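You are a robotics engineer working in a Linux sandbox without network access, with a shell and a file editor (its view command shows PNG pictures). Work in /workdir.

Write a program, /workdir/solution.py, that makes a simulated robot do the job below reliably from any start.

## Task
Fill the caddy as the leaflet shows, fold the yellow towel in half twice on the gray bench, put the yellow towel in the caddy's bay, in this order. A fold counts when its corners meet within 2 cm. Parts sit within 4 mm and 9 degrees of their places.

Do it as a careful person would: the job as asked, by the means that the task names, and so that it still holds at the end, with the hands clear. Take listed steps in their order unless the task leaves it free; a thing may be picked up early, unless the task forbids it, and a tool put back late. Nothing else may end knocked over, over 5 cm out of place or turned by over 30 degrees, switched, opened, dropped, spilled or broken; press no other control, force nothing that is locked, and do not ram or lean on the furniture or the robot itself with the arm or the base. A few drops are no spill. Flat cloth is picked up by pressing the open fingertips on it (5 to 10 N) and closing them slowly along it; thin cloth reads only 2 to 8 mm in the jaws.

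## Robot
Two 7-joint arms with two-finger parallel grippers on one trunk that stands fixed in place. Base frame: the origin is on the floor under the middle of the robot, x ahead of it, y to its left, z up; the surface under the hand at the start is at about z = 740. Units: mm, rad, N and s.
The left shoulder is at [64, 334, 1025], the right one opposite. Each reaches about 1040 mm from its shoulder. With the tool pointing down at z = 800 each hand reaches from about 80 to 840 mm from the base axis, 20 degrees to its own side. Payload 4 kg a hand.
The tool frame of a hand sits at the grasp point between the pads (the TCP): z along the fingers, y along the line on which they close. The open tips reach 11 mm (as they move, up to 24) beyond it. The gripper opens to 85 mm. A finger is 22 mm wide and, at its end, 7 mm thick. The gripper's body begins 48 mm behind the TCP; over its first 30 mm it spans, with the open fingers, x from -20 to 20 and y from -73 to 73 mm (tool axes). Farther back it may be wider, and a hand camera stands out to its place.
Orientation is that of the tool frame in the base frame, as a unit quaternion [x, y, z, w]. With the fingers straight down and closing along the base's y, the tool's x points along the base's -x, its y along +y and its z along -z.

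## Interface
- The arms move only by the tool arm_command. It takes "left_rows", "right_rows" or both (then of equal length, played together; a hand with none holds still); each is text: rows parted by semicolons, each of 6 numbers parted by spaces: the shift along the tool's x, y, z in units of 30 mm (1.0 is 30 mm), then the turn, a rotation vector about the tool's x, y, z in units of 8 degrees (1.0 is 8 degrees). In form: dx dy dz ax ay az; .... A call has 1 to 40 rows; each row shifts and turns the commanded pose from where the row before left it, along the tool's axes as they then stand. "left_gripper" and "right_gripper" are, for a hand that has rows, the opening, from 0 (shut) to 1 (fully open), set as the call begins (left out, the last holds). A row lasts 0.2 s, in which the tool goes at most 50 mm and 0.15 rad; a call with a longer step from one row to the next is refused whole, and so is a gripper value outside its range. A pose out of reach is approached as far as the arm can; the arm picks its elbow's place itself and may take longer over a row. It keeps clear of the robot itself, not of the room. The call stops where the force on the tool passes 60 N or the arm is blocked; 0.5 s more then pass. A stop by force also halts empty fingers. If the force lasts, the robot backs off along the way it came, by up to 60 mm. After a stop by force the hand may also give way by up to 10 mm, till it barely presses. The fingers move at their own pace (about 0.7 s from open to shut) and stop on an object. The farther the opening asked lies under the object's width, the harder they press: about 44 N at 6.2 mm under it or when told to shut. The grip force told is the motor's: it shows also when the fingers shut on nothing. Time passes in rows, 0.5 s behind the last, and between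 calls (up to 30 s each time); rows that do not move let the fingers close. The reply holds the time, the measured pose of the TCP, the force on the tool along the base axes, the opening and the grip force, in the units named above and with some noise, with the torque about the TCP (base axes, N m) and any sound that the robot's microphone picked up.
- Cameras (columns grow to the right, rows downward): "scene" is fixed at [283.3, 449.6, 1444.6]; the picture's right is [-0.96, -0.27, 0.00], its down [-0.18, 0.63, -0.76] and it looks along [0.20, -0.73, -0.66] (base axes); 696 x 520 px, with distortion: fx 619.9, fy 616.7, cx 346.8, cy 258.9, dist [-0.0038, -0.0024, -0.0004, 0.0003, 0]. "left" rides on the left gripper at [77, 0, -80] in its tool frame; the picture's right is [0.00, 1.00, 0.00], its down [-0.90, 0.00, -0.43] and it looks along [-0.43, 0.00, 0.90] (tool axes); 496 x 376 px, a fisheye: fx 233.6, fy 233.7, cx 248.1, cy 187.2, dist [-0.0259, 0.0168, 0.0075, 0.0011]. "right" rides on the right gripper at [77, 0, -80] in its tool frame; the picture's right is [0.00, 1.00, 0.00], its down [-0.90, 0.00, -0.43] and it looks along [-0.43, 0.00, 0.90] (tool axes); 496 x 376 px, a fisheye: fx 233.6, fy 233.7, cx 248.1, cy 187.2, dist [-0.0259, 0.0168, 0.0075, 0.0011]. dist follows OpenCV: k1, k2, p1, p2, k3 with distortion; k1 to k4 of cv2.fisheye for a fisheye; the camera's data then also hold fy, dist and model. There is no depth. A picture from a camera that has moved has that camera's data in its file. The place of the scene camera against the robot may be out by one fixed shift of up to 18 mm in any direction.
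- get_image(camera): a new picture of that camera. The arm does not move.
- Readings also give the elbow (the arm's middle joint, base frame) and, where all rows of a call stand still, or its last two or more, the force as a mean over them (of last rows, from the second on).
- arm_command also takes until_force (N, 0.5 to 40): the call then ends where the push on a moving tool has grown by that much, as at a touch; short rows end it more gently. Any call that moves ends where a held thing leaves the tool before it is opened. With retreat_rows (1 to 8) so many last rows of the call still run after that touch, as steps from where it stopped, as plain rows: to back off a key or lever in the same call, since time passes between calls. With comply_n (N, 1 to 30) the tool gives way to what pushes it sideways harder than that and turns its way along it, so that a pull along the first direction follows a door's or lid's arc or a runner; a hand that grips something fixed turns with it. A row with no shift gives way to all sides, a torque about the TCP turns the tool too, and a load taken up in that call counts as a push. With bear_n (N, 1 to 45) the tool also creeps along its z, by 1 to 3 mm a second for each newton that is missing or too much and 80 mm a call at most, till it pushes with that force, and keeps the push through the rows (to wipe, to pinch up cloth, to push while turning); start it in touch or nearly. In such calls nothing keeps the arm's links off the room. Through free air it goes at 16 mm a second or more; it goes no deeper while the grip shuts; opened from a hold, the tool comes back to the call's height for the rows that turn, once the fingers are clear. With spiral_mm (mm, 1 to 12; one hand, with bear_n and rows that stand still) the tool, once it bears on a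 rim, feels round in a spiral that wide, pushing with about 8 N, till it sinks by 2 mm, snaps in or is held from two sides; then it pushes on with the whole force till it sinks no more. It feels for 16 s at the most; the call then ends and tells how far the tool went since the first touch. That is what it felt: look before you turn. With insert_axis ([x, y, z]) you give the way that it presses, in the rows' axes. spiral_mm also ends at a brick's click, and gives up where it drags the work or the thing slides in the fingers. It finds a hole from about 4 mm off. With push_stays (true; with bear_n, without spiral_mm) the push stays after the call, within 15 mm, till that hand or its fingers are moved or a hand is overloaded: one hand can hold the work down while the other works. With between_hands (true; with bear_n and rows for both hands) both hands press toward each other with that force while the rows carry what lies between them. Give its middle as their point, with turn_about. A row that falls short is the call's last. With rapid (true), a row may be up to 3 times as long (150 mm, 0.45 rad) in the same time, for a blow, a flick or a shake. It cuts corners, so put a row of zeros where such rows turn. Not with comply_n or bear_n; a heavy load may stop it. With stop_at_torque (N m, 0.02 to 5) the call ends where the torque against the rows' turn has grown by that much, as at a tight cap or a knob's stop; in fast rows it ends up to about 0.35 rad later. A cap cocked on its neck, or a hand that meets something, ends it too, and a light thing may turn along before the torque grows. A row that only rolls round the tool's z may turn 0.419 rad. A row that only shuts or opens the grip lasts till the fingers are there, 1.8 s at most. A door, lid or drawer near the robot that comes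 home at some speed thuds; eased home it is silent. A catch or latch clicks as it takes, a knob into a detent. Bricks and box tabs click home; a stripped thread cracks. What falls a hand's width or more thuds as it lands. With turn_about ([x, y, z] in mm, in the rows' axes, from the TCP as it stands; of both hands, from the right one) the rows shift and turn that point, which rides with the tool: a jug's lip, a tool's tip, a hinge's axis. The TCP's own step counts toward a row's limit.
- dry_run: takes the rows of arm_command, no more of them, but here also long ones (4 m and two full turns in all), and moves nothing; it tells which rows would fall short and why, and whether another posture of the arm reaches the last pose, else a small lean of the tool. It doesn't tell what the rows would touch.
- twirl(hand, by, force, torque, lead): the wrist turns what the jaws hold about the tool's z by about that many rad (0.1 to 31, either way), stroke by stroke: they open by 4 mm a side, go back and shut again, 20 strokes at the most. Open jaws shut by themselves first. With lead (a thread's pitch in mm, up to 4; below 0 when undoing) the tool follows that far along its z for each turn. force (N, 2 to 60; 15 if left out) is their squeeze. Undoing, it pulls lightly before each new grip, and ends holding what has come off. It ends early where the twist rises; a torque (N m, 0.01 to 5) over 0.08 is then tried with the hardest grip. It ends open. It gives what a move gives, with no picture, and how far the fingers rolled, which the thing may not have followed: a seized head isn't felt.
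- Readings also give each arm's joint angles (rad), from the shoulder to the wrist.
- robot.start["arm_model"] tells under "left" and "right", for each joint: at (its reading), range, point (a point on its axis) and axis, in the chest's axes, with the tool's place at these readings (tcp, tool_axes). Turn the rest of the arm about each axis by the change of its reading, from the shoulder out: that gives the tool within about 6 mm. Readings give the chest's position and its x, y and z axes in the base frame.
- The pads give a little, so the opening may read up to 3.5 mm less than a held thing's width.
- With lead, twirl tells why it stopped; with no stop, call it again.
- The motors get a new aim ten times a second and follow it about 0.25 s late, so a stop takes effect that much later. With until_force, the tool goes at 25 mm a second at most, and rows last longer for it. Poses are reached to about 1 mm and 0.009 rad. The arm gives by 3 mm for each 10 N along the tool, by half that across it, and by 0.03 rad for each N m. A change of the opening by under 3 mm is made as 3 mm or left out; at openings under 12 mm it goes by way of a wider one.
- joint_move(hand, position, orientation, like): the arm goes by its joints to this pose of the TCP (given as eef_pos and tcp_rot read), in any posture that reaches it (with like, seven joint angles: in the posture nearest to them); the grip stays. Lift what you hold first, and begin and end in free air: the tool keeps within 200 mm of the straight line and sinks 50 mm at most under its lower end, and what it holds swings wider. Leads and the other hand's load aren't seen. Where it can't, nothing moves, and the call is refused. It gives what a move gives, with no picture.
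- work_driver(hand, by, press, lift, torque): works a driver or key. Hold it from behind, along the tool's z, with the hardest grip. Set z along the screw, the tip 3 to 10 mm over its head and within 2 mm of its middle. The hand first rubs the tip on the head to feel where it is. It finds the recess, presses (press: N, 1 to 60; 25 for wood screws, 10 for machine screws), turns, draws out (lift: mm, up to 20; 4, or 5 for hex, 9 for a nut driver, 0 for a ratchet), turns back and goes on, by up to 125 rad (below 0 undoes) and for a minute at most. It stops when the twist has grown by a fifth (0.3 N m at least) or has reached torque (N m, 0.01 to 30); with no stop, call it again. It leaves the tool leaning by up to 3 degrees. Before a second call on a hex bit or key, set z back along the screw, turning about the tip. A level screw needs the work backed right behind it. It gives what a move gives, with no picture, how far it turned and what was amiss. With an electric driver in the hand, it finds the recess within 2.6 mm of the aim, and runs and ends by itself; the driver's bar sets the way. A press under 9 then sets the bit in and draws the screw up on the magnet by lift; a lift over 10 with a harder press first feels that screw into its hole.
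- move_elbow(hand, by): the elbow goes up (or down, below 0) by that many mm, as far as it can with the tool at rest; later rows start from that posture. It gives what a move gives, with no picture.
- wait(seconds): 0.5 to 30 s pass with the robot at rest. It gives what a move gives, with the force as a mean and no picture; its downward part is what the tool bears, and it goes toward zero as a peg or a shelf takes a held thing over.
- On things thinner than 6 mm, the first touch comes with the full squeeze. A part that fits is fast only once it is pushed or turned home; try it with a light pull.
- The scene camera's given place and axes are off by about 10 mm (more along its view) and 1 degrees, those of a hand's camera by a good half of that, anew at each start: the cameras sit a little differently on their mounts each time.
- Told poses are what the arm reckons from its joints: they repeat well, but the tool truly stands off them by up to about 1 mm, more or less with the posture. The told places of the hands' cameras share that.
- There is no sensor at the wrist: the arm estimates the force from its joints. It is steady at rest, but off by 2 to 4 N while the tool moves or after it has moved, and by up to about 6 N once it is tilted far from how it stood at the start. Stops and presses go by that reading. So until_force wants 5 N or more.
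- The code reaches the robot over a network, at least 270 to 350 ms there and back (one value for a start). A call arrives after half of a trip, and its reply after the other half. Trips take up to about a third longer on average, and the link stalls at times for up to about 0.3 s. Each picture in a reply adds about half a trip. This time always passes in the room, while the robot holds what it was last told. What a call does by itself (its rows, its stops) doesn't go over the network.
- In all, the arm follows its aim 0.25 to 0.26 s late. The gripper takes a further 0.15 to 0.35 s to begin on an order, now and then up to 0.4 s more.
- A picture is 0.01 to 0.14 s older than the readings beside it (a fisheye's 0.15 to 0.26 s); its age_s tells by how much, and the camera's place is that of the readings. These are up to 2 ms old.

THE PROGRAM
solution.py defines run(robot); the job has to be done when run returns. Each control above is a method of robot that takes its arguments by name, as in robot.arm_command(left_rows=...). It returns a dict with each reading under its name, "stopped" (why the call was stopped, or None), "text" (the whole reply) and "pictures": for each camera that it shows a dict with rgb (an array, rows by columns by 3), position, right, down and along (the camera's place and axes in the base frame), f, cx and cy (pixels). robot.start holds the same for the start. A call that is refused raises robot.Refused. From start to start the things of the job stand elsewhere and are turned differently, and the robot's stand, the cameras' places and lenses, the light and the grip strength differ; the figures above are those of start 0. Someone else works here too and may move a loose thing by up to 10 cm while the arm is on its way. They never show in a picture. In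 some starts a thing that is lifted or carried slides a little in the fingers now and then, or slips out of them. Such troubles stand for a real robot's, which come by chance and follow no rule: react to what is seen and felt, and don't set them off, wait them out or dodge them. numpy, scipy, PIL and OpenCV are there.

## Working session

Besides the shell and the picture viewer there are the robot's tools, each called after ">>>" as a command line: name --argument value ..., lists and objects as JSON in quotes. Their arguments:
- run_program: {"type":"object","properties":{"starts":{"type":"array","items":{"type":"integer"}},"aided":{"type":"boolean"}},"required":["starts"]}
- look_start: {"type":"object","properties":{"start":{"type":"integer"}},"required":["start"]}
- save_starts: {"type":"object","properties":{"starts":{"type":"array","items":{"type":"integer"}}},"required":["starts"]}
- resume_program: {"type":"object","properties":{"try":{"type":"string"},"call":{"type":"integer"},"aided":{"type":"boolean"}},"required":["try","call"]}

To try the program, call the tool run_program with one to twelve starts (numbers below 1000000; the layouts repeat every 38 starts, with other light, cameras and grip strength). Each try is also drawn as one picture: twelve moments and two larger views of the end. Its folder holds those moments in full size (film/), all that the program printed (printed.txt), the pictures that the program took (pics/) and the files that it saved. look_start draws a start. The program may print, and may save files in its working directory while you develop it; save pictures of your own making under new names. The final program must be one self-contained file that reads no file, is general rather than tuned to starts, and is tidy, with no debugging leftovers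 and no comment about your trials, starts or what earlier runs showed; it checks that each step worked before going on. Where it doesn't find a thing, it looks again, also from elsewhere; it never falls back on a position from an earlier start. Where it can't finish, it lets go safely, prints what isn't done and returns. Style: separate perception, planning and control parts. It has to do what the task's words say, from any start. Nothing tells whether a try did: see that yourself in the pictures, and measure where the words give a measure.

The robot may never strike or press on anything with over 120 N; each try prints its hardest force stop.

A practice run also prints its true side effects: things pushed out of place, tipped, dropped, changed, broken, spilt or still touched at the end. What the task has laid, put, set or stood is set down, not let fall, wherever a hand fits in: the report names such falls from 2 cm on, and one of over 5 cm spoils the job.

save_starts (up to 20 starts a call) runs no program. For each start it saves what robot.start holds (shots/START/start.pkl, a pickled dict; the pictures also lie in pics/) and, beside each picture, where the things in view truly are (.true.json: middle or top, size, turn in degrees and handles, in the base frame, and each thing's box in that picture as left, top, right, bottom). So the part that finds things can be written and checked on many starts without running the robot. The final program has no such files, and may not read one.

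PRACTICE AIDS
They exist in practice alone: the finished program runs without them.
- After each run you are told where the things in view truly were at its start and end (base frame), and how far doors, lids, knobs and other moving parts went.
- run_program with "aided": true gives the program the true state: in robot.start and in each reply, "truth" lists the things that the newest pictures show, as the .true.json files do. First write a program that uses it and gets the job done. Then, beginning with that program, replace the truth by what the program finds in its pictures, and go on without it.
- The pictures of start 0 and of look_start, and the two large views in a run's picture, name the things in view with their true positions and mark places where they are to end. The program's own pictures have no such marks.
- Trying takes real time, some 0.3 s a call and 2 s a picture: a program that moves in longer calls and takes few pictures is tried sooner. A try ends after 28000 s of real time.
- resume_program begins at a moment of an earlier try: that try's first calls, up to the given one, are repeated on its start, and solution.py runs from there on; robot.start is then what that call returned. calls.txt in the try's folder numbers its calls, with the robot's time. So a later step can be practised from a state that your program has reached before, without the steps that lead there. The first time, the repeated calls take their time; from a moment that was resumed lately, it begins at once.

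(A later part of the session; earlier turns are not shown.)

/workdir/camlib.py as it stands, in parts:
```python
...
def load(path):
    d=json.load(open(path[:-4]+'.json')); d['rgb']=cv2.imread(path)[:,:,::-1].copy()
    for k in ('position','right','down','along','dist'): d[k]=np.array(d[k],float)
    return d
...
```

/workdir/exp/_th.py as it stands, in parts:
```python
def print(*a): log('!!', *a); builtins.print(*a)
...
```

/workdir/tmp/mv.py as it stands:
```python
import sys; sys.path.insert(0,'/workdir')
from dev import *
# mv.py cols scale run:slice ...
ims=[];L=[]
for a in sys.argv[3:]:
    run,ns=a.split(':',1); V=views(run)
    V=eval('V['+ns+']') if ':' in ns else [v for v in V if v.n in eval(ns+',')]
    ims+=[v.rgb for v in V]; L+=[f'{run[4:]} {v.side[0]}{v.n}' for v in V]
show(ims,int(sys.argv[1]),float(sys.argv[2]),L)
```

```bash
cd /workdir && grep -n "slip brush" runs/045_start26/log.txt | head; L=$(grep -n "PLAN slip brush" runs/045_start26/log.txt | head -1 | cut -d: -f1); sed -n "$L,\$p" runs/045_start26/log.txt | cut -c1-190 | head -70
```

```text
39:> confirm slip brush True 0.39 err[-0.5 -1.2  0. ] tilt 0.0/0
306:>> PLAN slip brush 1.3 [ 352.5 -491.9  849.9] -29/-15 -> [ 385.7 -281.3  846.9] 6/-15 33
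309:> confirm slip brush True 0.41 err[ 1.5 -0.6  0. ] tilt 0.0/0
313:> confirm slip brush True 0.18 err[ 3.7 -2.   0. ] tilt 0.0/0
314:> confirm slip brush True 0.34 err[ 1.7 -0.7  0. ] tilt 0.0/0
331:> inhole slip brush 0.09 err[-6.5 -1.2  0. ] tilt 1.3/8
332:> confirm_in_hole slip brush False 0.09 err[-6.5 -1.2  0. ] tilt 1.3/8
333:!! slip brush: it does not stand in its hole
342:> inhole slip brush 0.16 err[-5.2 -0.3  0. ] tilt 2.3/8
343:> seek slip brush False None
>> PLAN slip brush 1.3 [ 352.5 -491.9  849.9] -29/-15 -> [ 385.7 -281.3  846.9] 6/-15 33
  #212 arm_c t399.8 r671 r[ 352.4 -492.1  919.9] F[2.3 2.6 1. ] w31.6/0 q[ 0.1  1.8 -0.   1.2  0.1] {'right_gripper': 0.39} 
#213 img right
> confirm slip brush True 0.41 err[ 1.5 -0.6  0. ] tilt 0.0/0
  #214 arm_c t401.6 r675 r[ 353.4 -491.1  904.4] F[ 0.1  0.8 -0.3] w31.6/0 q[ 0.1  1.9 -0.   1.1  0.1]  
  #215 arm_c t404.9 r679 r[ 353.7 -490.9  850. ] F[ 2.4  0.8 -0.1] w31.6/0 q[ 0.1  1.9 -0.1  1.   0.1] {'until_force': 12} 
#216 img right
> confirm slip brush True 0.18 err[ 3.7 -2.   0. ] tilt 0.0/0
> confirm slip brush True 0.34 err[ 1.7 -0.7  0. ] tilt 0.0/0
  #217 arm_c t406.8 r683 r[ 353.5 -492.1  850. ] F[1.6 0.5 1.1] w31.6/0 q[ 0.1  1.9 -0.1  1.   0. ]  
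  #218 arm_c t408.2 r685 r[ 353.6 -492.   849.9] F[1.6 0.5 1. ] w10.4/36 q[ 0.1  1.9 -0.1  1.   0. ] {'right_gripper': 0.0} 
  #219 arm_c t409.8 r688 r[ 353.3 -491.6  874.8] F[ 0.8  0.3 -0.2] w10.4/36 q[ 0.1  1.9 -0.1  1.  -0. ]  
  #220 arm_c t413.0 r694 r[ 385.6 -281.   879.6] F[-0.1  1.2  0.4] w10.4/36 q[-0.1  1.9  0.   1.  -0.1]  
#221 img right
> held same [-0.  0.  0.] L0.24 err[ 1.9  0.8 -0.4] tilt 0.3/0
> caddy True [485.17, -245.18] -9.36 [486.0, -245.0, 755.0] -10.0
  #222 arm_c t415.1 r699 r[ 386.1 -281.5  865.8] F[ 1.   1.  -0.5] w10.4/36 q[-0.1  1.9  0.   1.  -0.1]  
  #223 arm_c t417.2 r703 r[ 386.1 -281.3  847.1] F[-0.4  0.4 -0.1] w10.4/36 q[-0.1  1.9  0.   0.9 -0.1] {'until_force': 8} stopped in row 2 (right hand): the force on the tool changed by as 
> lowered True [ 0.1 -0.   0.1]
  #224 arm_c t418.2 r705 r[ 386.2 -281.3  847. ] F[-0.6  0.4 -0.2] w10.4/36 q[-0.1  1.9  0.   0.9 -0.1]  
  #225 arm_c t419.6 r708 r[ 386.2 -281.3  847.1] F[-0.6  0.3 -0.4] w23.1/0 q[-0.1  1.9  0.   0.9 -0.1] {'right_gripper': 0.27} 
  #226 arm_c t421.7 r712 r[ 386.  -281.   932.2] F[-0.4 -0.7 -2.4] w23.1/0 q[-0.1  1.8  0.   1.2 -0.1]  
#227 img right
  #228 arm_c t423.9 r715 r[ 395.7 -370.6  932.1] F[ 0.7  0.8 -0.3] w23.1/0 q[-0.1  1.8  0.1  1.2  0.1]  
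#229 img right
> inhole slip brush 0.09 err[-6.5 -1.2  0. ] tilt 1.3/8
> confirm_in_hole slip brush False 0.09 err[-6.5 -1.2  0. ] tilt 1.3/8
!! slip brush: it does not stand in its hole
  #230 arm_c t426.3 r719 r[ 395.7 -370.5  932.1] F[ 0.6  0.7 -0.3] w39.3/0 q[-0.1  1.8  0.1  1.2  0.1] {'right_gripper': 0.46} 
  #231 arm_c t427.5 r721 r[ 396.  -370.7  951.9] F[ 0.9  0.3 -0.7] w39.3/0 q[-0.1  1.8  0.1  1.3  0.1]  
  #232 arm_c t432.2 r726 r[ 314.2 -336.6  979.5] F[ 1.5  0.7 -1.1] w39.3/0 q[-0.3  2.1 -0.   1.1  2.4]  
#233 img right
  #234 arm_c t438.7 r734 r[ 389.  -332.5  980.3] F[ 1.1  0.1 -2.4] w39.3/0 q[-0.2  1.9  0.   1.1 -0.8]  
#235 img right
  #236 arm_c t442.9 r740 r[ 389.1 -230.5  980. ] F[ 0.2 -0.4 -2.1] w39.3/0 q[-0.5  1.9  0.1  1.1  0.4]  
#237 img right
> inhole slip brush 0.16 err[-5.2 -0.3  0. ] tilt 2.3/8
> seek slip brush False None
  #238 arm_c t449.2 r750 r[ 302.  -513.6  977.5] F[ 2.2  0.8 -1. ] w39.3/0 q[-0.4  2.  -0.1  1.1  1.9]  
#239 img right
> seek slip brush False None
  #240 arm_c t453.2 r756 r[ 273.8 -705.7  977.5] F[0.6 0.1 0. ] w39.3/0 q[-0.2  1.7 -0.1  1.1  1.5]  
#241 img right
> seek slip brush False None
  #242 arm_c t457.8 r763 r[ 481.6 -689.7  978.5] F[ 0.7 -1.2 -2.5] w39.3/0 q[-0.1  1.4 -0.1  1.1  0.8]  
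#243 img right
> seek slip brush False None
  #244 arm_c t463.2 r772 r[ 690.6 -678.5  968.4] F[-1.1  0.1  0.1] w39.3/0 q[-0.   0.9 -0.1  1.1  0.3]  
#245 img right
> seek slip brush False None
  #246 arm_c t468.6 r782 r[ 689.1 -439.8  968.6] F[ 0.6 -1.8 -0.8] w39.3/0 q[-0.1  1.3 -0.   0.9  0.2]  
#247 img right
> seek slip brush True 0.41 err[116.  299.5 -44.7] tilt 117.8/8
  #248 arm_c t476.7 r794 r[479.7  -1.3 924.7] F[ 0.6 -0.1 -1.1] w39.3/0 q[-0.8  1.4  0.5  1.2  1.8]  
#249 img right
  #250 move_ t479.3 r799 r[479.8  -1.4 924.7] F[-0.1 -0.1  1.5] w39.3/0 q[-0.3  1.4  0.2  1.2  2.1] {'by': 31.79} 
  #251 arm_c t486.0 r807 r[501.  -13.3 924.5] F[ 1.2 -0.8 -1.8] w39.3/0 q[ 0.6  1.3 -0.4  1.2 -1.1]  
#252 img right
  #253 arm_c t490.2 r814 r[501.7  50.8 924.2] F[ 1.9  0.1 -0.9] w39.3/0 q[ 0.2  1.2 -0.2  1.3  0.2]  
#254 img right
> seek slip brush False None
  #255 arm_c t497.4 r828 r[ 484.2 -444.2  977.4] F[ 1.7 -0.3 -1.4] w39.3/0 q[ 0.6  1.8 -0.2  0.9  0.2]  
#256 img right
> seek slip brush True 0.49 err[ 94.1 339.3 -43.6] tilt 121.8/8
  #257 arm_c t505.9 r842 r[458.6  38.3 924.8] F[-0.1  0.7 -0.4] w39.3/0 q[-0.2  1.3  0.1  1.2  2. ]  
#258 img right
  #259 arm_c t513.1 r851 r[479.8  26.  925.6] F[ 0.5 -0.4 -2. ] w39.3/0 q[ 0.7  1.3 -0.5  1.2 -1.1]  
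#260 img right
  #261 arm_c t517.4 r857 r[479.5  90.7 925.4] F[0.7 0.6 0.2] w39.3/0 q[ 0.3  1.1 -0.2  1.3  0.1]  
#262 img right
```

```bash
cd /workdir && cat src/15_models.py src/24_parts.py
```

```text
# ============================================================================
# Models: the shapes of the things and of the hand
# ============================================================================

BENCH_Z = 740.0
BENCH_SIZE = (780.0, 1380.0)
WALL_TOP = 1500.0
SAFE_Z = 1040.0                # at this height a hand may swing freely
HANDY_PLACE = vec(520, -500)   # where the right hand works most freely

# The caddy's frame stands on the bench in its middle; x points from the insert to the bay.
CADDY_HALF = (156.0, 106.0)
WALL = 6.0
RIM_Z, INSERT_Z, FLOOR_Z = BENCH_Z + 30, BENCH_Z + 20.5, BENCH_Z + 6
INSERT_END = -40.0
BAY_MIDDLE = vec(55, 0, 0)

# The drying board's frame stands on the bench in its middle; x points to the rack of ribs.
BOARD_HALF = (165.0, 80.0)
BOARD_Z, RACK_Z = BENCH_Z + 9, BENCH_Z + 29
RACK = (38.0, 158.0, -50.0, 50.0)
BRUSH_BLOCK = (-150.0, -120.0, 25.0, 55.0)

# The leaflet's frame stands on the bench under its middle; x points away from the reader.
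LEAFLET_HALF = (97.0, 210.0)
LEAFLET_HEIGHT = 265.0

# The towel's sides, and by what they are divided after no, one and two folds.
TOWEL = (317.0, 294.0)
FOLDED = ((1, 1), (1, 2), (2, 2))

SIDES = {"left": 1, "right": -1}
BLADE_LENGTH = 80.0
FULL_OPENING = 85.0
CAMERA_AT = vec(77, 0, -80)
CAMERA_AIM = unit(vec(-0.3, 0, 0.95))  # a line of sight well clear of the fingers


def turned(*profile):
    """Vertices of a round convex piece from (radius, height) pairs."""
    angles = np.linspace(0, 2 * np.pi, 24, endpoint=False)
    return np.vstack([np.c_[r * np.cos(angles), r * np.sin(angles), np.full(24, z)] for r, z in profile])


def box_corners(x0, x1, y0, y1, z0, z1):
    return np.array(list(itertools.product((x0, x1), (y0, y1), (z0, z1))), float)


def rib_blade():
    outline = ((-40, 0), (-40, 21), (-28, 39), (-19, 48.5), (-11, 50.5), (28, 54.5), (34, 53.7),
               (38, 51), (40, 46), (40, 21), (40, 0))
    return np.array([(x, y, z) for y, z in outline for x in (-3, 3)], float)


@dataclass(frozen=True, eq=False)
class Part:
    """A part of the kit. Its frame stands in the middle of its foot, turned like the caddy's."""
    name: str
    pieces: tuple      # convex pieces as (vertices, colour)
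    hole: tuple        # x, y and the half sizes of its hole in the caddy's frame
    turns: int         # how many ways round it fits its hole; 0 if it is round
    holds: tuple       # heights at which the pads may hold it, and its width there; the best first
    lying: float       # tilt of its axis when it lies on its side
    stand: tuple = ()  # x, y of its stand on the drying board

    @property
    def vertices(self):
        return np.vstack([vertices for vertices, _ in self.pieces])

    @property
    def height(self):
        return float(self.vertices[:, 2].max())

    @property
    def middle(self):
        return vec(0, 0, self.height / 2)

    @property
    def mark(self):
        """The colour by which it is best found."""
        return next(colour for _, colour in self.pieces if colour != "white")

    @property
    def is_blade(self):
        return self.turns == 1

    @property
    def is_reversible(self):
        return len(self.pieces) == 1 and not self.turns

    def has_flats(self, height):
        return self.turns == 4 and height < self.pieces[0][0][:, 2].max()

    def shapes(self, pose):
        return [pose.apply(vertices) for vertices, _ in self.pieces]


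def rib(colour, slot, stand):
    return Part(f"{colour} rib", ((rib_blade(), colour),), (slot, 50.2, 4, 41), 1, ((37, 6),), 90, (stand, 0))


def knob(colour):
    return (turned((7.5, 20), (7, 33)), colour), (turned((7, 33), (9.6, 41), (9.6, 48), (8, 52)), colour)


# The leaflet's steps, in its order.
KIT = (
    rib("red", -54.5, 55), rib("blue", -94.3, 141), rib("bamboo", -134.2, 98),
    Part("slip jar", ((turned((18, 0), (18, 40)), "white"), (turned((18.5, 40), (18.5, 50)), "blue")),
         (-64.6, -20.8, 19, 19), 0, ((34, 37), (41, 37), (15, 36)), 89.3),
    Part("texture roller", ((turned((9.8, 0), (9.8, 66)), "orange"),),
         (-59.7, -82.6, 11, 11), 0, ((44, 20), (54, 20), (33, 20)), 90),
    Part("round stamp", ((turned((13, 0), (13, 20)), "brown"), *knob("brown")),
         (-128.5, -16.7, 14, 14), 0, ((39, 20), (44, 20), (10, 26)), 96.9),
    Part("square stamp", ((box_corners(-11, 11, -11, 11, 0, 20), "black"), *knob("black")),
         (-128.4, -79.6, 12, 12), 4, ((39, 20), (44, 20), (10, 22)), 92.9),
    Part("slip brush", ((turned((5, 0), (5, 103)), "bamboo"), (turned((5.4, 103), (5.4, 112)), "black"),
                        (turned((5, 112), (6, 120), (4, 131), (0.5, 140)), "white")),
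         (-95.6, -52.7, 6, 6), 0, ((88, 11), (96, 11), (60, 11), (25, 11)), 89.5, (-135, 40)),
)


def fingertip_reach(opening):
    """How far the fingertips stand beyond the TCP."""
    return float(np.sqrt(57.15 ** 2 - (opening / 2 - 5.5) ** 2) - 32.8)


def hand_boxes(opening):
    """The hand as boxes (x0, x1, y0, y1, z0, z1) in the tool frame; the two pads come first."""
    gap, tip = opening / 2, fingertip_reach(opening)
    finger = [(-11, 11, gap, gap + 7, tip - 38, tip),
              (-7.5, 7.5, gap + 7, gap + 13.5, tip - 38, tip - 6),
              (-19, 19, gap, gap + 34, tip - 54, tip - 38),
              (-19, 19, min(gap, 22), min(gap + 54, 73), -100, tip - 54)]
    boxes = [box for x0, x1, y0, y1, z0, z1 in finger
             for box in ((x0, x1, y0, y1, z0, z1), (x0, x1, -y1, -y0, z0, z1))]
    return np.array(boxes + [(-19, 19, -45, 45, -100, -48), (-58, -30, -19, 19, -120, -80),
                             (35, 98, -17, 17, -125, -84), (30, 80, -48, 48, -175, -136),
                             (-36, 36, -38, 38, -260, -98), (-48, 48, -48, 48, -360, -260)], float)


# ============================================================================
# Perception: the parts
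# ============================================================================

# Ways in which a pose may change, as rows of (shift, turn) scaled to what is usual.
ANY_WAY = np.diag([8, 8, 8, 0.3, 0.3, 0.3])
ON_A_LEVEL = ANY_WAY[[0, 1, 5]]

# How far (px) edges are sought in each round of tracking.
COARSE, FINE = (8, 6, 4, 3, 2, 1.5, 1.5), (2.5, 2.5, 2, 1.5, 1.5)


class Sight:
    """What one view tells about one part.

    `hidden` masks what other things take up; `lookalikes` masks, by colour, where that colour proves little.
    """

    def __init__(self, view, part, hidden, lookalikes):
        self.view, self.part = view, part
        self.clear = view.clear * ~hidden
        self.evidence = {}
        for _, colour in part.pieces:
            evidence = view.evidence(colour, DISTINCT if colour == "bamboo" else DISTINCT + WOODS)
            if colour == "white":
                evidence = np.where(view.fit(colour) > 2, 0.3 * view.clear, np.minimum(evidence, 0))
            self.evidence[colour] = np.where(lookalikes(colour), np.minimum(evidence, 0.15), evidence) * ~hidden

    def shows(self, pose):
        """The share of the part that this view could see at a pose."""
        points = pose.apply(self.part.vertices)
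        return float(self.view.sample(self.clear, points[None]).mean())

    def pieces(self, pose, floor):
        """The pieces' vertices in the room, cut off at the floor, the farthest piece first."""
        placed = [(pose.apply(vertices), colour) for vertices, colour in self.part.pieces]
        for points, _ in placed:
            points[:, 2] = np.maximum(points[:, 2], floor)
        return sorted(placed, key=lambda piece: -distance(piece[0].mean(axis=0), self.view.camera.p))

    def overlap(self, pose, floor):
        """Summed evidence under the part's shape at a pose, and the pixels of it in sight."""
        pieces = [(self.view.project(points), colour) for points, colour in self.pieces(pose, floor)]
        every = np.vstack([pixels for pixels, _ in pieces])
        low = np.maximum(np.floor(every.min(axis=0)).astype(int), 0)
        high = np.minimum(np.ceil(every.max(axis=0)).astype(int) + 1, self.clear.shape[::-1])
        if (high <= low).any():
            return 0.0, 0.0
        window = np.s_[low[1]:high[1], low[0]:high[0]]
        labels = np.zeros((high - low)[::-1], np.uint8)
        for label, (pixels, _) in enumerate(pieces, 1):
            fill_hull(labels, pixels - low, label)
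        total = sum(self.evidence[colour][window][labels == label].sum()
                    for label, (_, colour) in enumerate(pieces, 1))
        return float(total), float(self.clear[window][labels > 0].sum())

    def outline(self, pose, floor):
        """For each piece: points on its visible outline, their outward normals in the picture, its colour."""
        hulls = []
        for points, colour in self.pieces(pose, floor):
            pixels = self.view.project(points)
            order = cv2.convexHull(np.float32(pixels), returnPoints=False)[:, 0]
            ring = np.r_[order, order[0]]
            sides = np.diff(pixels[ring], axis=0)
            hulls.append((points[ring], pixels[order], sides, unit(sides[:, ::-1] * [1, -1]), colour))
        for index, (ring, _, sides, normals, colour) in enumerate(hulls):
            run = np.r_[0, np.cumsum(np.linalg.norm(sides, axis=1))]
            at = np.arange(0.7, run[-1], 2.0)
            points = np.column_stack([np.interp(at, run, ring[:, k]) for k in range(3)])
            pixels, keep = self.view.project(points), points[:, 2] > floor + 0.3
            for other, (_, corners, _, outward, other_colour) in enumerate(hulls):
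                if other > index or (other < index and other_colour == colour):
                    keep &= ((pixels[:, None] - corners) * outward).sum(axis=2).max(axis=1) > 0.6
            if keep.any():
                yield points[keep], normals[np.searchsorted(run, at[keep]) - 1], colour

    def scan(self, pose, shifts):
        """A rough likeness of the part at a pose moved by each shift, and the share of it in sight."""
        middle = pose.apply(self.part.middle)
        moves = (self.view.project(middle + shifts) - self.view.project(middle))[:, None]
        total, seen, count = np.zeros(len(shifts)), np.zeros(len(shifts)), 5
        for points, normals, colour in self.outline(pose, 0.0):
            pixels = self.view.project(points) + moves
            across = sum(sample(slope, pixels) * normals[:, k, None] for k, slope in enumerate(self.view.slopes))
            edge = np.minimum(np.linalg.norm(across, axis=2) / 14, 1)
            within, without = (sample(self.evidence[colour], pixels + side * normals) for side in (-2.5, 2.5))
            clear = sample(self.clear, pixels)
            total += (clear * (0.7 * edge + 0.3 * within - 0.15 * np.maximum(without, 0))).sum(axis=1)
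            seen, count = seen + clear.sum(axis=1), count + len(points)
        return total / count, seen / count

    def edges(self, pose, floor, reach):
        """Outline points with normals, how far out the picture has its edge (px), and how surely.

        A long reach goes by the part's colour, a short one by the sharpest change.
        """
        offsets, found = np.arange(-reach - 2, reach + 2.01, 0.5), []
        for points, normals, colour in self.outline(pose, floor):
            lines = self.view.project(points)[:, None] + normals[:, None] * offsets[None, :, None]
            rows, clear = np.arange(len(points)), sample(self.clear, lines)
            if reach > 2.5:
                evidence = sample(self.evidence[colour], lines)
                choice = (np.cumsum(evidence, axis=1) - 0.03 * offsets ** 2)[:, 4:-4].argmax(axis=1) + 4
                sure = np.minimum(evidence[rows, choice - 3], -evidence[rows, choice + 4]) * 2
                out = offsets[choice] + 0.25
            else:
                slope = np.linalg.norm(np.gradient(sample(self.view.rgb, lines), axis=1), axis=2)
                slope = cv2.GaussianBlur(slope, (0, 1), 1.0)
                choice = (slope * np.exp(-0.5 * (offsets / reach) ** 2))[:, 3:-3].argmax(axis=1) + 3
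                out, strength, _ = peak_offsets(slope, offsets, choice)
                sure = (strength - 1.5) / 4
            sure = np.clip(sure, 0, 1) * (np.minimum(clear[rows, choice - 3], clear[rows, choice + 3]) > 0.99)
            found.append((points, normals, out, sure, clear[:, len(offsets) // 2]))
        return [np.concatenate(column) for column in zip(*found)]


def nudged(part, pose, change):
    """A pose shifted, and turned about the part's middle."""
    return pose.turned(rot_vector(change[3:]), pose.apply(part.middle)).shifted(change[:3])


def turning_ways(part, pose, point, turns):
    """Ways to change a pose by these rotation vectors about a point."""
    return np.c_[np.cross(turns, pose.apply(part.middle) - point), turns]


def track(sights, pose, ways=ANY_WAY, floor=0.0, reaches=COARSE):
    """Pull a part's pose onto its outlines in the views, changing it only in the given ways."""
    part, amounts, start = sights[0].part, np.zeros(len(ways)), pose
    for reach in reaches:
        slopes, misses, weights = [], [], []
        for sight in sights:
            edges = sight.edges(pose, floor, reach)
            if not edges:
                continue
            points, normals, out, sure, _ = edges
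            arms = points - pose.apply(part.middle)
            moved = points + 0.01 * (ways[:, None, :3] + np.cross(ways[:, None, 3:], arms))
            slopes.append(((sight.view.project(moved) - sight.view.project(points)) * normals).sum(axis=2).T * 100)
            misses.append(out)
            weights.append(sure)
        if not slopes:
            break
        slope, miss, weight = np.vstack(slopes), np.concatenate(misses), np.concatenate(weights)
        step = np.zeros(len(ways))
        for tolerance in (reach, reach / 2, reach / 3):
            trust = weight / (1 + ((miss - slope @ step) / tolerance) ** 2)
            step = np.linalg.solve((slope.T * trust) @ slope + 3 * np.eye(len(ways)),
                                   (slope.T * trust) @ miss - 3 * amounts)
        amounts = amounts + step
        pose = nudged(part, start, amounts @ ways)
    return pose


def colour_match(sights, pose, floor=0.0):
    """From -1 to 1: how well the pixels under a part's shape have its colours."""
    sums = [sight.overlap(pose, floor) for sight in sights]
    return sum(total / (count + 30) for total, count in sums) / (sum(count / (count + 30) for _, count in sums) + 0.1)


def likeness(sights, pose, floor=0.0):
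    """From -1 to 1: how well a part at a pose fits the views in colour and outline."""
    hits = seen = 0.0
    for sight in sights:
        edges = sight.edges(pose, floor, 2)
        if edges:
            _, _, out, sure, clear = edges
            hits += (sure * np.exp(-0.5 * (out / 0.9) ** 2)).sum() / (clear.sum() + 10)
            seen += clear.sum() / (clear.sum() + 10)
    return 0.4 * colour_match(sights, pose, floor) + 0.6 * hits / (seen + 0.1)


def tilt_of(pose):
    return float(np.degrees(np.arccos(np.clip(pose.R[2, 2], -1, 1))))


def reversed_pose(part, pose):
    """The pose of the part with its ends swapped."""
    return pose @ Pose([0, 0, part.height], rot_x(180))


def resting(part, R, middle, level):
    """The pose of a part, turned as R, with its middle over a point and its lowest point on a level."""
    return Pose(at_height(middle - R @ part.middle, level - (part.vertices @ R.T)[:, 2].min()), R)


def settled(part, pose, levels):
    """The nearest pose in which the part stands or lies flat on one of the levels; None if none is near."""
    tilt = tilt_of(pose)
    if tilt < 14 or tilt > 166:
        R = rot_vector(swing_between(pose.R[:, 2], UP * np.sign(pose.R[2, 2]))) @ pose.R
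    elif abs(tilt - part.lying) < 10:
        R = rot_z(bearing(pose.R[:, 2])) @ rot_y(part.lying)
        if part.is_blade:
            if abs(pose.R[2, 0]) < 0.97:
                return None
            R = R @ rot_z(0 if pose.R[2, 0] < 0 else 180)
    else:
        return None
    middle = pose.apply(part.middle)
    options = [resting(part, R, middle, level) for level in levels]
    best = min(options, key=lambda option: abs(option.apply(part.middle)[2] - middle[2]))
    return best if abs(best.apply(part.middle)[2] - middle[2]) < 7 else None


@dataclass
class Finding:
    """Where a part is. `level` tells that it rests flat; below `floor` it is hidden in a stand or hole."""
    pose: Pose
    likeness: float
    level: bool
    floor: float = 0.0
    inspected: bool = False

    def merit(self):
        return self.likeness + 0.07 * (self.level or self.floor > 0)


def refine(sights, pose, levels):
    """The best finding near a pose, resting flat on one of `levels(point)` if that fits as well."""
    part = sights[0].part
    free = track(sights, pose, reaches=(4, 3) + FINE)
    findings = [Finding(free, likeness(sights, free), False)]
    for guess in (pose, free):
        flat = settled(part, guess, levels(guess.apply(part.middle)))
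        if flat is not None:
            flat = track(sights, flat, ON_A_LEVEL, reaches=FINE)
            findings.append(Finding(flat, likeness(sights, flat), True))
    return max(findings, key=Finding.merit)


def attitudes(part):
    """Ways in which a part may stand, lie or lean."""
    for tilt in (0, part.lying, 60) if part.is_reversible else (0, 180, part.lying, 60, 120):
        upright = tilt % 180 == 0
        turn = 360 if not upright or part.is_blade else 90 if part.turns else 1
        step = (15 if part.height < 100 else 6) * (2 if tilt in (60, 120) else 1)
        for yaw in range(0, turn, step):
            for roll in (0, 180) if part.is_blade and not upright else (0,):
                yield rot_z(yaw) @ rot_y(tilt) @ rot_z(roll)


def likely_spots(sights, colour, grid, allowed, size, count=3):
    """Places on the bench where the views agree on a colour."""
    layers = []
    for z in BENCH_Z + vec(10, 25, 45):
        points = grid.points(z)
        pixels = [sight.view.project(points) for sight in sights]
        total = sum(sample(np.maximum(s.evidence[colour], -0.4), at) for s, at in zip(sights, pixels))
        seen = sum(sample(s.clear, at) for s, at in zip(sights, pixels))
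        layers.append(cv2.GaussianBlur(total / (seen + 0.3), (0, 0), size / grid.step))
    heat = np.where(allowed, np.max(layers, axis=0), -1)
    enough = max(heat.max() - 0.45, -0.2)
    for _ in range(count):
        row, column = np.unravel_index(heat.argmax(), heat.shape)
        if heat[row, column] < enough:
            return
        yield grid.place(row, column)
        heat[np.hypot(grid.x - grid.x[row, column], grid.y - grid.y[row, column]) < 30] = -1


def guesses_at(sights, spot, anchor, level, count=4):
    """The likeliest distinct poses of a part whose point `anchor` is near a spot."""
    part, scored, kept = sights[0].part, [], []
    shifts = Grid(-21, 22, -21, 22, 3.0).points(0.0).reshape(-1, 3)
    for R in attitudes(part):
        pose = resting(part, R, spot + R @ (part.middle - anchor), level)
        total, seen = np.sum([sight.scan(pose, shifts) for sight in sights], axis=0)
        scores = total / (seen + 0.3)
        scored.append((scores.max(), pose.shifted(shifts[scores.argmax()])))
    for _, pose in sorted(scored, key=lambda entry: -entry[0]):
        if len(kept) < count and all(differ(part, pose, other) for other in kept):
            kept.append(pose)
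    return kept


def search(sights, grid, allowed, levels):
    """Findings that may be a part, anywhere in the allowed cells of a grid."""
    part, findings = sights[0].part, []
    colour = part.mark
    vertices = np.vstack([vertices for vertices, c in part.pieces if c == colour])
    anchor, size = (vertices.min(axis=0) + vertices.max(axis=0)) / 2, np.median(np.ptp(vertices, axis=0))
    for spot in likely_spots(sights, colour, grid, allowed, min(size, 30) / 4):
        near = sorted(sights, key=lambda s: distance(s.view.camera.p, spot) / (s.shows(Pose(spot)) + 0.01))[:3]
        findings += [refine(near, pose, levels) for pose in guesses_at(near, spot, anchor, max(levels(spot)))]
    return findings


def differ(part, a, b):
    """Are two attitudes of a part clearly not the same?"""
    return a.R[:, 2] @ b.R[:, 2] < 0.7 or (part.is_blade and a.R[:, 1] @ b.R[:, 1] < 0.7)
```

```bash
cd /workdir && grep -h "inhole slip brush" runs/0*/log.txt | head -30; python3 - <<'E'
import pickle,numpy as np
rec=pickle.load(open('/workdir/runs/045_start26/rec.pkl','rb'))
for r in rec:
    if 205<r['n']<240:
        for t in r['truth'] or []:
            if t['name']=='slip brush': print(r['n'],{k:v for k,v in t.items() if k not in('box',)})
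E
python3 tmp/mv.py 4 1 045_start26:216,221,227,229,233,235,237
```

```text
> inhole slip brush 0.46 err[1.4 0.8 0. ] tilt 0.4/0
> inhole slip brush 0.35 err[ 2.1 -0.1  0. ] tilt 0.7/0
> inhole slip brush 0.09 err[-6.5 -1.2  0. ] tilt 1.3/8
> inhole slip brush 0.16 err[-5.2 -0.3  0. ] tilt 2.3/8
> inhole slip brush 0.47 err[-0.   0.9  0. ] tilt 0.1/0
> inhole slip brush 0.39 err[-0.2  0.2  0. ] tilt 0.5/0
209 {'name': 'slip brush', 'centre': [349.0, -489.0, 819.0], 'size': [12.0, 12.0, 140.0], 'yaw': -89.0, 'tilt': 0, 'foot_top_z': [749.0, 889.0]}
211 {'name': 'slip brush', 'centre': [349.0, -489.0, 819.0], 'size': [12.0, 12.0, 140.0], 'yaw': -89.0, 'tilt': 0, 'foot_top_z': [749.0, 889.0]}
213 {'name': 'slip brush', 'centre': [349.0, -489.0, 819.0], 'size': [12.0, 12.0, 140.0], 'yaw': -89.0, 'tilt': 0, 'foot_top_z': [749.0, 889.0]}
216 {'name': 'slip brush', 'centre': [349.0, -489.0, 819.0], 'size': [12.0, 12.0, 140.0], 'yaw': -89.0, 'tilt': 0, 'foot_top_z': [749.0, 889.0]}
221 {'name': 'slip brush', 'centre': [380.0, -282.0, 849.0], 'size': [12.0, 12.0, 140.0], 'yaw': -48.0, 'tilt': 0, 'foot_top_z': [779.0, 919.0]}
227 {'name': 'slip brush', 'centre': [390.0, -281.0, 816.0], 'size': [12.0, 12.0, 140.0], 'yaw': -48.0, 'tilt': 8, 'foot_top_z': [745.0, 886.0]}
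229 {'name': 'slip brush', 'centre': [390.0, -281.0, 816.0], 'size': [12.0, 12.0, 140.0], 'yaw': -48.0, 'tilt': 8, 'foot_top_z': [745.0, 886.0]}
233 {'name': 'slip brush', 'centre': [390.0, -281.0, 816.0], 'size': [12.0, 12.0, 140.0], 'yaw': -48.0, 'tilt': 8, 'foot_top_z': [745.0, 886.0]}
235 {'name': 'slip brush', 'centre': [390.0, -281.0, 816.0], 'size': [12.0, 12.0, 140.0], 'yaw': -48.0, 'tilt': 8, 'foot_top_z': [745.0, 886.0]}
237 {'name': 'slip brush', 'centre': [390.0, -281.0, 816.0], 'size': [12.0, 12.0, 140.0], 'yaw': -48.0, 'tilt': 8, 'foot_top_z': [745.0, 886.0]}
239 {'name': 'slip brush', 'centre': [390.0, -281.0, 816.0], 'size': [12.0, 12.0, 140.0], 'yaw': -48.0, 'tilt': 8, 'foot_top_z': [745.0, 886.0]}
```

View /workdir/tmp/m.png

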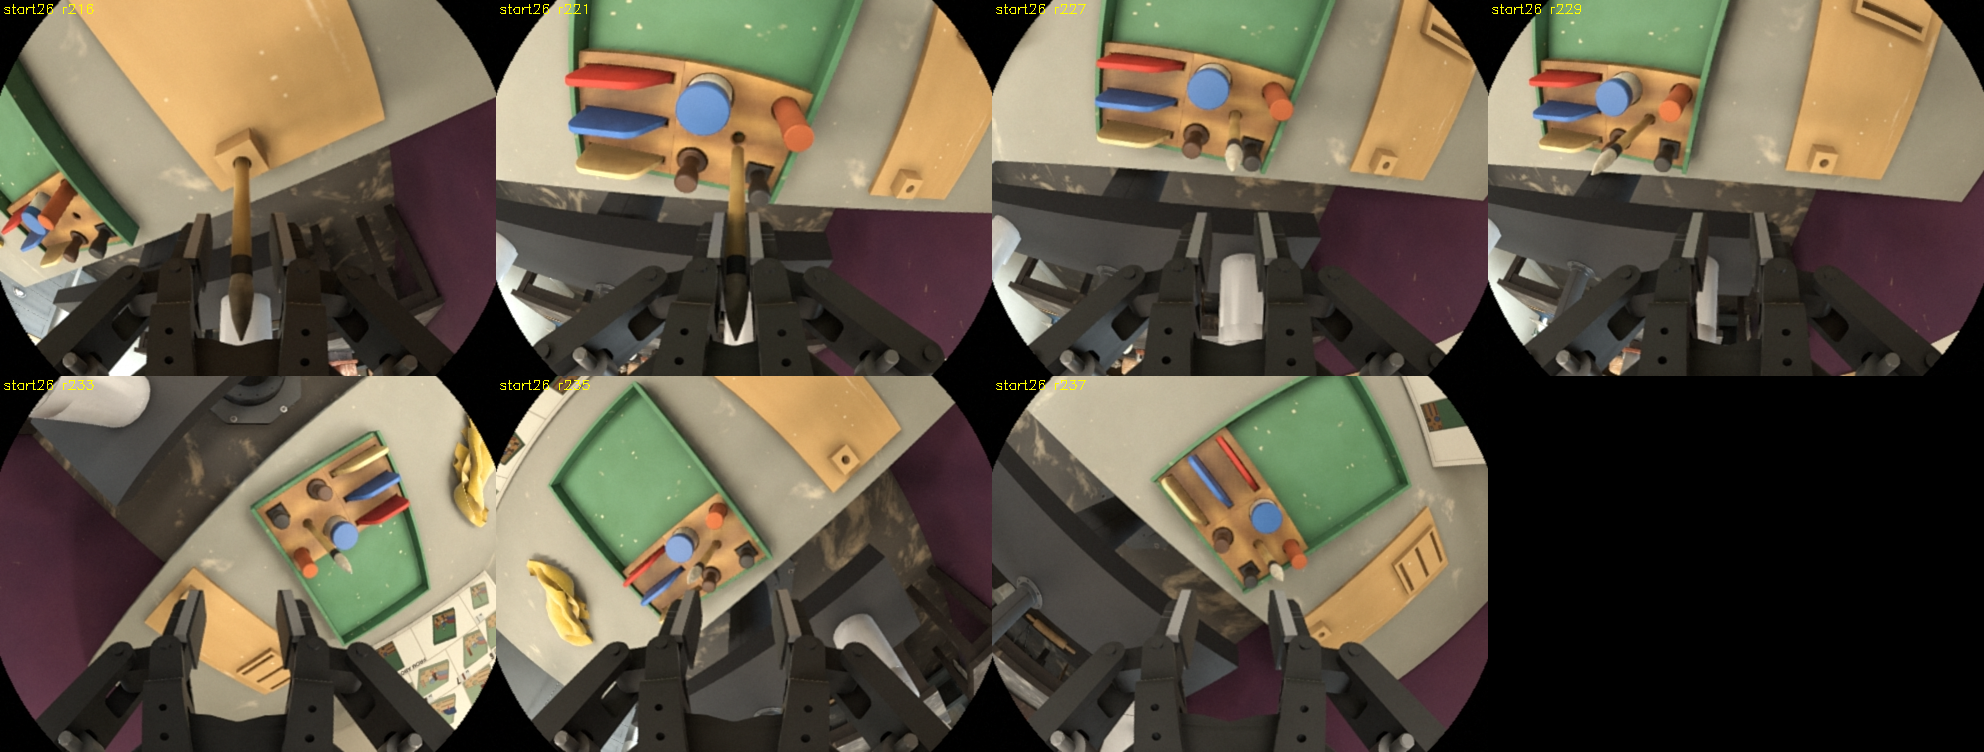

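```bash
cd /workdir && L=$(grep -n "PLAN texture" runs/045_start9/log.txt | head -1 | cut -d: -f1); sed -n "$((L-12)),\$p" runs/045_start9/log.txt | cut -c1-220 | head -50; grep -n "joint_move" runs/045_start9/calls.txt | head -3 | cut -c1-600; cat src/30_kin.py src/32_room.py
```

```text
#105 img right
  #106 arm_c t209.9 r357 r[ 370.1 -264.1  875.6] F[ 0.2 -1.3  6.8] w49.3/0 q[ 0.1  2.  -0.8  1.4 -0.2]  
#107 img right
> inhole slip jar 0.52 err[-0.  -0.2  0. ] tilt 2.4/0
> confirm_in_hole slip jar True 0.52 err[-0.  -0.2  0. ] tilt 2.4/0
  #108 arm_c t214.7 r364 r[ 344.2 -355.5  924.5] F[-0.4  1.8  0.2] w49.3/0 q[ 0.9  2.2 -0.2  0.9 -2.3]  
#109 img right
  #110 arm_c t218.9 r371 r[ 389.3 -413.4  923.8] F[-1.   2.2  1.2] w49.3/0 q[ 0.6  2.  -0.2  0.9 -0.6]  
#111 img right
  #112 arm_c t223.6 r377 r[ 388.5 -374.3  924.4] F[ 1.3 -2.9  0. ] w49.3/0 q[ 0.2  2.1 -0.   0.9  1.2]  
#113 img right
> seek texture roller True 0.73 err[-0.1  0.5 -0.2] tilt 90.0/90
>> PLAN texture roller 6.5 [ 377.8 -375.9  767.9] 87/-30 -> [ 458.2 -310.1  796.6] 40/60 42
  #114 arm_c t227.6 r384 r[ 378.7 -376.1  838.2] F[ 0.9 -1.  -2.8] w42.0/0 q[0.3 2.2 0.6 0.7 0.8] {'right_gripper': 0.49} 
#115 img right
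> confirm texture roller True 0.74 err[-0.3  0.1 -0.2] tilt 90.0/90
  #116 arm_c t229.4 r387 r[ 377.8 -376.3  822.3] F[ 0.1 -0.3 -1.6] w42.0/0 q[0.3 2.2 0.6 0.7 0.7]  
  #117 arm_c t232.6 r391 r[ 377.5 -376.5  767.2] F[ 1.6 -1.9  0.4] w42.0/0 q[0.3 2.2 0.6 0.5 0.6] {'until_force': 12} 
#118 img right
> confirm texture roller True 0.47 err[ 0.1  0.3 -0.2] tilt 90.0/90
> confirm texture roller True 0.63 err[-0.1  0.  -0.2] tilt 90.0/90
  #119 arm_c t234.8 r394 r[ 377.7 -376.4  767.3] F[ 1.9 -1.7  0.6] w19.6/32 q[0.3 2.2 0.6 0.5 0.6] {'right_gripper': 0.0} 
  #120 arm_c t236.2 r397 r[ 377.9 -376.6  792.6] F[ 0.1  0.3 -4.5] w19.6/32 q[0.3 2.2 0.6 0.6 0.7]  
  #121 arm_c t238.5 r402 r[ 378.  -376.8 1040. ] F[ 1.8 -1.8 -1.8] w19.6/32 q[0.2 1.9 0.5 1.3 1.1]  
!! texture roller: the right arm cannot reach a pose: it found no way there; nothing moved
  #122 arm_c t251.0 r423 r[ 378.2 -376.6  767.5] F[1.6 0.3 0.3] w19.6/31 q[0.3 2.2 0.6 0.5 0.6] {'until_force': 8} stopped in row 7 (right hand): the force on the tool changed by as much as 
  #123 arm_c t252.5 r426 r[ 378.1 -376.7  767.4] F[ 1.3 -0.3 -0.8] w35.7/0 q[0.3 2.2 0.6 0.5 0.6] {'right_gripper': 0.42} 
  #124 arm_c t254.6 r429 r[ 378.2 -376.4  880.4] F[ 0.4 -1.4 -2.9] w35.7/0 q[0.2 2.1 0.5 0.8 0.8]  
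  #125 arm_c t261.5 r437 r[ 310.9 -322.6  979.6] F[ 0.9 -0.6  1.1] w35.7/0 q[ 0.7  2.2  0.1  1.1 -2.4]  
#126 img right
  #127 arm_c t265.2 r442 r[ 400.8 -416.   979.6] F[-0.3  0.6  1.6] w35.7/0 q[ 0.8  1.9 -0.2  1.1 -0.6]  
#128 img right
  #129 arm_c t269.8 r449 r[ 384.6 -326.2  979.7] F[ 2.3 -2.7  0.6] w35.7/0 q[ 0.4  2.  -0.1  1.1  0.8]  
#130 img right
> inhole texture roller -0.13 err[95.9 96.  29. ] tilt 2.0/90
> seek texture roller True 0.71 err[ 0.9  0.  -0.2] tilt 90.0/90
>> PLAN texture roller 6.5 [ 378.8 -376.4  767.9] 87/-30 -> [ 458.2 -310.1  796.6] 40/60 42
  #131 arm_c t274.0 r456 r[ 379.  -376.3  837.8] F[ 1.1 -2.  -2.2] w42.3/0 q[0.4 2.2 0.5 0.7 0.9] {'right_gripper': 0.49} 
#132 img right
> confirm texture roller True 0.76 err[ 0.7 -0.3 -0.2] tilt 90.0/90
  #133 arm_c t275.7 r459 r[ 378.9 -376.9  822.7] F[ 2.2 -0.3 -0.2] w42.3/0 q[0.4 2.2 0.5 0.6 0.8]  
  #134 arm_c t278.9 r464 r[ 378.2 -377.1  767.8] F[ 0.8 -0.7  0.8] w42.3/0 q[0.4 2.2 0.5 0.5 0.8] {'until_force': 12} 
#135 img right
> confirm texture roller True 0.39 err[ 1.2  0.9 -0.2] tilt 90.0/90
> confirm texture roller True 0.62 err[ 0.8 -0.3 -0.2] tilt 90.0/90
  #136 arm_c t281.7 r469 r[ 378.4 -376.9  768. ] F[ 1.  -0.6  0.9] w19.6/32 q[0.4 2.2 0.5 0.5 0.8] {'right_gripper': 0.0} 
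  #137 arm_c t283.1 r472 r[ 378.5 -376.7  793.2] F[ 0.9 -0.1 -2.5] w19.6/32 q[0.4 2.2 0.5 0.5 0.8]  
  #138 arm_c t285.4 r475 r[ 379.  -377.  1040.2] F[ 0.4 -0.5 -1.8] w19.6/32 q[0.4 1.9 0.5 1.3 1.1]  
!! texture roller: the right arm cannot reach a pose: it found no way there; nothing moved
  #139 arm_c t297.8 r495 r[ 378.4 -377.4  768. ] F[-0.2 -0.7  0.9] w19.6/32 q[0.4 2.2 0.5 0.4 0.8] {'until_force': 8} stopped in row 7 (right hand): the force on the tool changed by as much as 
# ============================================================================
# Planning: the arm's reach
# ============================================================================

class Reach:
    """Closed-form kinematics of one arm (shoulder, elbow and wrist as points)."""

    def __init__(self, model, chest):
        points = np.array(model["point"], float) + chest
        self.limit = np.array(model["range"], float)[:, 1]
        self.shoulder = at_height(points[0], points[1][2])
        self.upper = distance(points[3], points[1])
        self.fore = distance(points[5], points[3])
        self.hand = distance(np.add(model["tcp"], chest), points[5])
        mirror = np.sign(model["axis"][0][2])
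        self.sign = vec(mirror, 1, -mirror, 1, -mirror, 1, -mirror)

    def joints(self, p, R, swivel=0.0):
        """Joint angles for tool poses (n, 3) and (n, 3, 3), and the wrist's span."""
        to_wrist = p - self.hand * R[:, :, 2] - self.shoulder
        span = np.linalg.norm(to_wrist, axis=1)
        along = to_wrist / span[:, None]
        d = np.clip(span, self.upper - self.fore + 1, self.upper + self.fore - 0.1)
        rise = np.arccos((self.upper ** 2 + d ** 2 - self.fore ** 2) / (2 * self.upper * d))[:, None]
        above = unit(UP - along * along[:, 2:])
        out = np.cos(swivel) * above + np.sin(swivel) * np.cross(along, above)
        upper = np.cos(rise) * along + np.sin(rise) * out
        fore = unit(along * d[:, None] - self.upper * upper)
        hinge = unit(np.cross(upper, fore))
        wrist = np.stack([np.cross(hinge, fore), hinge, fore], axis=1) @ R
        ahead = np.where(np.sum(upper[:, :2] * along[:, :2], axis=1) < 0, -1.0, 1.0)
        base = np.arctan2(ahead * upper[:, 1], ahead * upper[:, 0])
        side = np.stack([-np.sin(base), np.cos(base), 0 * base], axis=1)
        twist = np.arctan2(np.sum(np.cross(side, hinge) * upper, axis=1), np.sum(side * hinge, axis=1))
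        q = np.stack([base, ahead * np.arccos(upper[:, 2]), twist,
                      np.arccos(np.clip(np.sum(upper * fore, axis=1), -1, 1)),
                      np.arctan2(wrist[:, 1, 2], wrist[:, 0, 2]), np.arccos(np.clip(wrist[:, 2, 2], -1, 1)),
                      np.arctan2(-wrist[:, 2, 1], wrist[:, 2, 0])], axis=1)
        return q * self.sign, span

    def slack(self, q, span):
        """How far postures are from the arm's limits, in rad (100 mm of span count as 1)."""
        room = self.limit - np.abs(q)
        room[:, [4, 6]] -= 0.25
        return np.minimum(room.min(axis=1), (self.upper + self.fore - 6 - span) / 100)

    def flipped(self, q):
        """The same tool poses with the wrist bent the other way."""
        other = q * vec(1, 1, 1, 1, 1, -1, 1)
        other[:, [4, 6]] = wrap(other[:, [4, 6]] + np.pi, 2 * np.pi)
        return other

    def posture(self, poses):
        """The least twisted posture for each pose, and its slack."""
        q, span = self.joints(*stacked(poses))
        q = np.where(np.abs(q[:, 4:5]) > 1.9, self.flipped(q), q)
        return q, self.slack(q, span)

    def ease(self, poses):
        return float(self.posture(poses)[1].min())

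    def follow(self, poses, now):
        """Least slack along a dense path that begins at joint angles `now`, and its last posture."""
        q, span = self.joints(*stacked(poses))
        last = np.array(now, float)
        for i, options in enumerate(np.stack([q, self.flipped(q)], axis=1)):
            options[:, [4, 6]] = last[[4, 6]] + wrap(options[:, [4, 6]] - last[[4, 6]], 2 * np.pi)
            last = q[i] = options[np.argmin(np.abs(options - last)[:, 4:].sum(axis=1))]
        slack = self.slack(q, span)
        return float(slack[min(len(slack) - 1, 3):].min()), last

    def way(self, start, goals, now, step=48.0):
        """A dense path through poses that rolls the wrist the way it has room for, and its least slack."""
        path, least = [], np.inf
        for goal in goals:
            legs = [between(start, goal, rows_needed(start, goal, step, way), way) for way in (False, True)]
            outcomes = [self.follow(leg, now) for leg in legs]
            way = int(outcomes[0][0] < 0.05 and outcomes[1][0] > outcomes[0][0] + 0.1)
            path += legs[way] + [goal]
            start, now, least = goal, outcomes[way][1], min(least, outcomes[way][0])
        return path, least


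def stacked(poses):
    return np.array([pose.p for pose in poses]), np.array([pose.R for pose in poses])


def between(start, end, count, long_way=False):
    """Poses after `start` up to `end`: a straight line, a swing of the fingers and a roll about them."""
    swing, roll = swing_and_roll(start, end, long_way)
    return [Pose(start.p + (end.p - start.p) * s, rot_vector(swing * s) @ start.R @ rot_z(roll * s))
            for s in np.arange(1, count + 1) / count]


def swing_and_roll(start, end, long_way=False):
    swing = swing_between(start.R[:, 2], end.R[:, 2])
    roll = bearing(((rot_vector(swing) @ start.R).T @ end.R)[:, 0])
    return swing, roll - np.copysign(360.0, roll) if long_way else roll


def rows_needed(start, end, step, long_way=False, turn=0.14):
    swing, roll = swing_and_roll(start, end, long_way)
    angle = np.hypot(np.linalg.norm(swing), np.radians(roll))
    return max(1, int(np.ceil(max(distance(start.p, end.p) / step, angle / turn))))


# ============================================================================
# Planning: room for the hand
# ============================================================================

def box_surface(box, spacing):
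    axes = [np.linspace(low, high, int(np.ceil((high - low) / spacing)) + 1) for low, high in np.reshape(box, (3, 2))]
    points = np.stack(np.meshgrid(*axes, indexing="ij"), axis=-1)
    shell = np.ones(points.shape[:3], bool)
    shell[1:-1, 1:-1, 1:-1] = False
    return points[shell]


@lru_cache(maxsize=None)
def hand_points(opening):
    """Points on the fingers and on the rest of the hand, in the tool frame."""
    boxes = hand_boxes(opening)
    return (np.vstack([box_surface(box, 6) for box in boxes[:4]]),
            np.vstack([box_surface(box, 12) for box in boxes[4:]]))


class Relief:
    """The heights of all things on the bench, widened by several margins. What stays above it is free."""

    MARGINS = (1.0, 4.0, 8.0, 14.0)

    def __init__(self, scene, without=None, extra=()):
        self.grid = Grid(0, 1300, -1200, 800, 2.0)
        top = np.full(self.grid.x.shape, BENCH_Z, np.float32)
        shapes = [*scene.furniture(), *scene.part_shapes(without), *extra]
        for shape in sorted(shapes, key=lambda shape: shape[:, 2].max()):
            fill_hull(top, ((shape[:, :2] - self.grid.origin) / 2)[:, ::-1], float(shape[:, 2].max()))
        walls = (self.grid.x > scene.bench[1] - 15) | (self.grid.y < scene.bench[2] + 15)
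        self.tops = [np.where(walls, WALL_TOP, cv2.dilate(top, disc(margin / 2))) for margin in self.MARGINS]

    def cells(self, points):
        index = np.clip(np.round((points[..., :2] - self.grid.origin) / 2), 0, np.subtract(self.grid.x.shape, 1))
        return tuple(np.moveaxis(index.astype(int), -1, 0))

    def rise(self, poses, points):
        """For each margin and pose: how far points that ride on the pose must go up to be free."""
        p, R = stacked(poses)
        placed = points @ R.transpose(0, 2, 1) + p[:, None]
        cells = self.cells(placed)
        return np.array([(top[cells] - placed[..., 2]).max(axis=1) for top in self.tops])

    def free_spots(self, scene, count=7):
        """Points of flat, bare tops with room round them, the handiest first; none on the towel's side."""
        inner = scene.on_bench(self.grid.points(BENCH_Z), 15) & (self.grid.y < scene.caddy.p[1] + CADDY_HALF[1])
        room = sum(2 * cv2.distanceTransform(np.uint8(inner & (self.tops[0] == level)), cv2.DIST_L2, 3)
                   for level in (BENCH_Z, BOARD_Z, FLOOR_Z))
        away = np.hypot(self.grid.x - HANDY_PLACE[0], self.grid.y - HANDY_PLACE[1])
        score = np.where(room > 45, np.minimum(room, 85) - 0.2 * away, -np.inf)
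        for _ in range(count):
            cell = np.unravel_index(score.argmax(), score.shape)
            yield self.grid.place(*cell, self.tops[0][cell])
            score[np.hypot(self.grid.x - self.grid.x[cell], self.grid.y - self.grid.y[cell]) < 100] = -np.inf


def leg_over(reach, relief, start, goal, now, points):
    """Poses up, across and down to a goal that keep points of the tool frame over everything."""
    height = min(start.p[2], goal.p[2])
    for _ in range(3):
        stops = [pose.at_height(max(pose.p[2], height)) for pose in (start, goal)]
        across = [stops[0]] + reach.way(stops[0], stops[1:], now, 20.0)[0]
        lifts = relief.rise(across, points)[-1] + 12
        if lifts.max() < 1:
            return [stop for stop, end in zip(stops, (start, goal)) if stop.p[2] > end.p[2] + 1] + [goal]
        height = max(pose.p[2] + lift for pose, lift in zip(across, lifts) if lift > 0)
    return None


def route(reach, relief, start, goal, now, opening, load=None, least_slack=-0.03):
    """A dense path to a goal that keeps the hand and its load over everything, or None if the arm has none."""
    points = np.vstack([*hand_points(round(opening)), *([] if load is None else [load])])
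    middle = between(start, goal, 2)[0]
    inward = unit(at_height(reach.shoulder - middle.p, 0))
    neutral = hand_down(bearing(middle.R[:, 1]) + 90)
    best = (least_slack, None)
    for via in (None, Pose(middle.p, neutral), Pose(middle.p + 110 * inward, neutral), middle.shifted(-90 * inward)):
        ends = [start, goal] if via is None else [start, via.at_height(max(via.p[2], 900)), goal]
        legs = [leg_over(reach, relief, a, b, now, points) for a, b in zip(ends, ends[1:])]
        if all(legs):
            path, slack = reach.way(start, sum(legs, []), now)
            if slack > 0.03:
                return path
            best = max(best, (slack, path), key=lambda entry: entry[0])
    return best[1]


def overhead_poses(reach, pose):
    """Poses in reach, high enough to swing the hand freely, over a pose or drawn in from it."""
    inward = unit(at_height(reach.shoulder - pose.p, 0))
    for pull in (0, 70, 140, 210, -80):
        high = pose.shifted(pull * inward).at_height(max(pose.p[2], SAFE_Z))
        if reach.ease([high]) > 0.1:
            yield high
```

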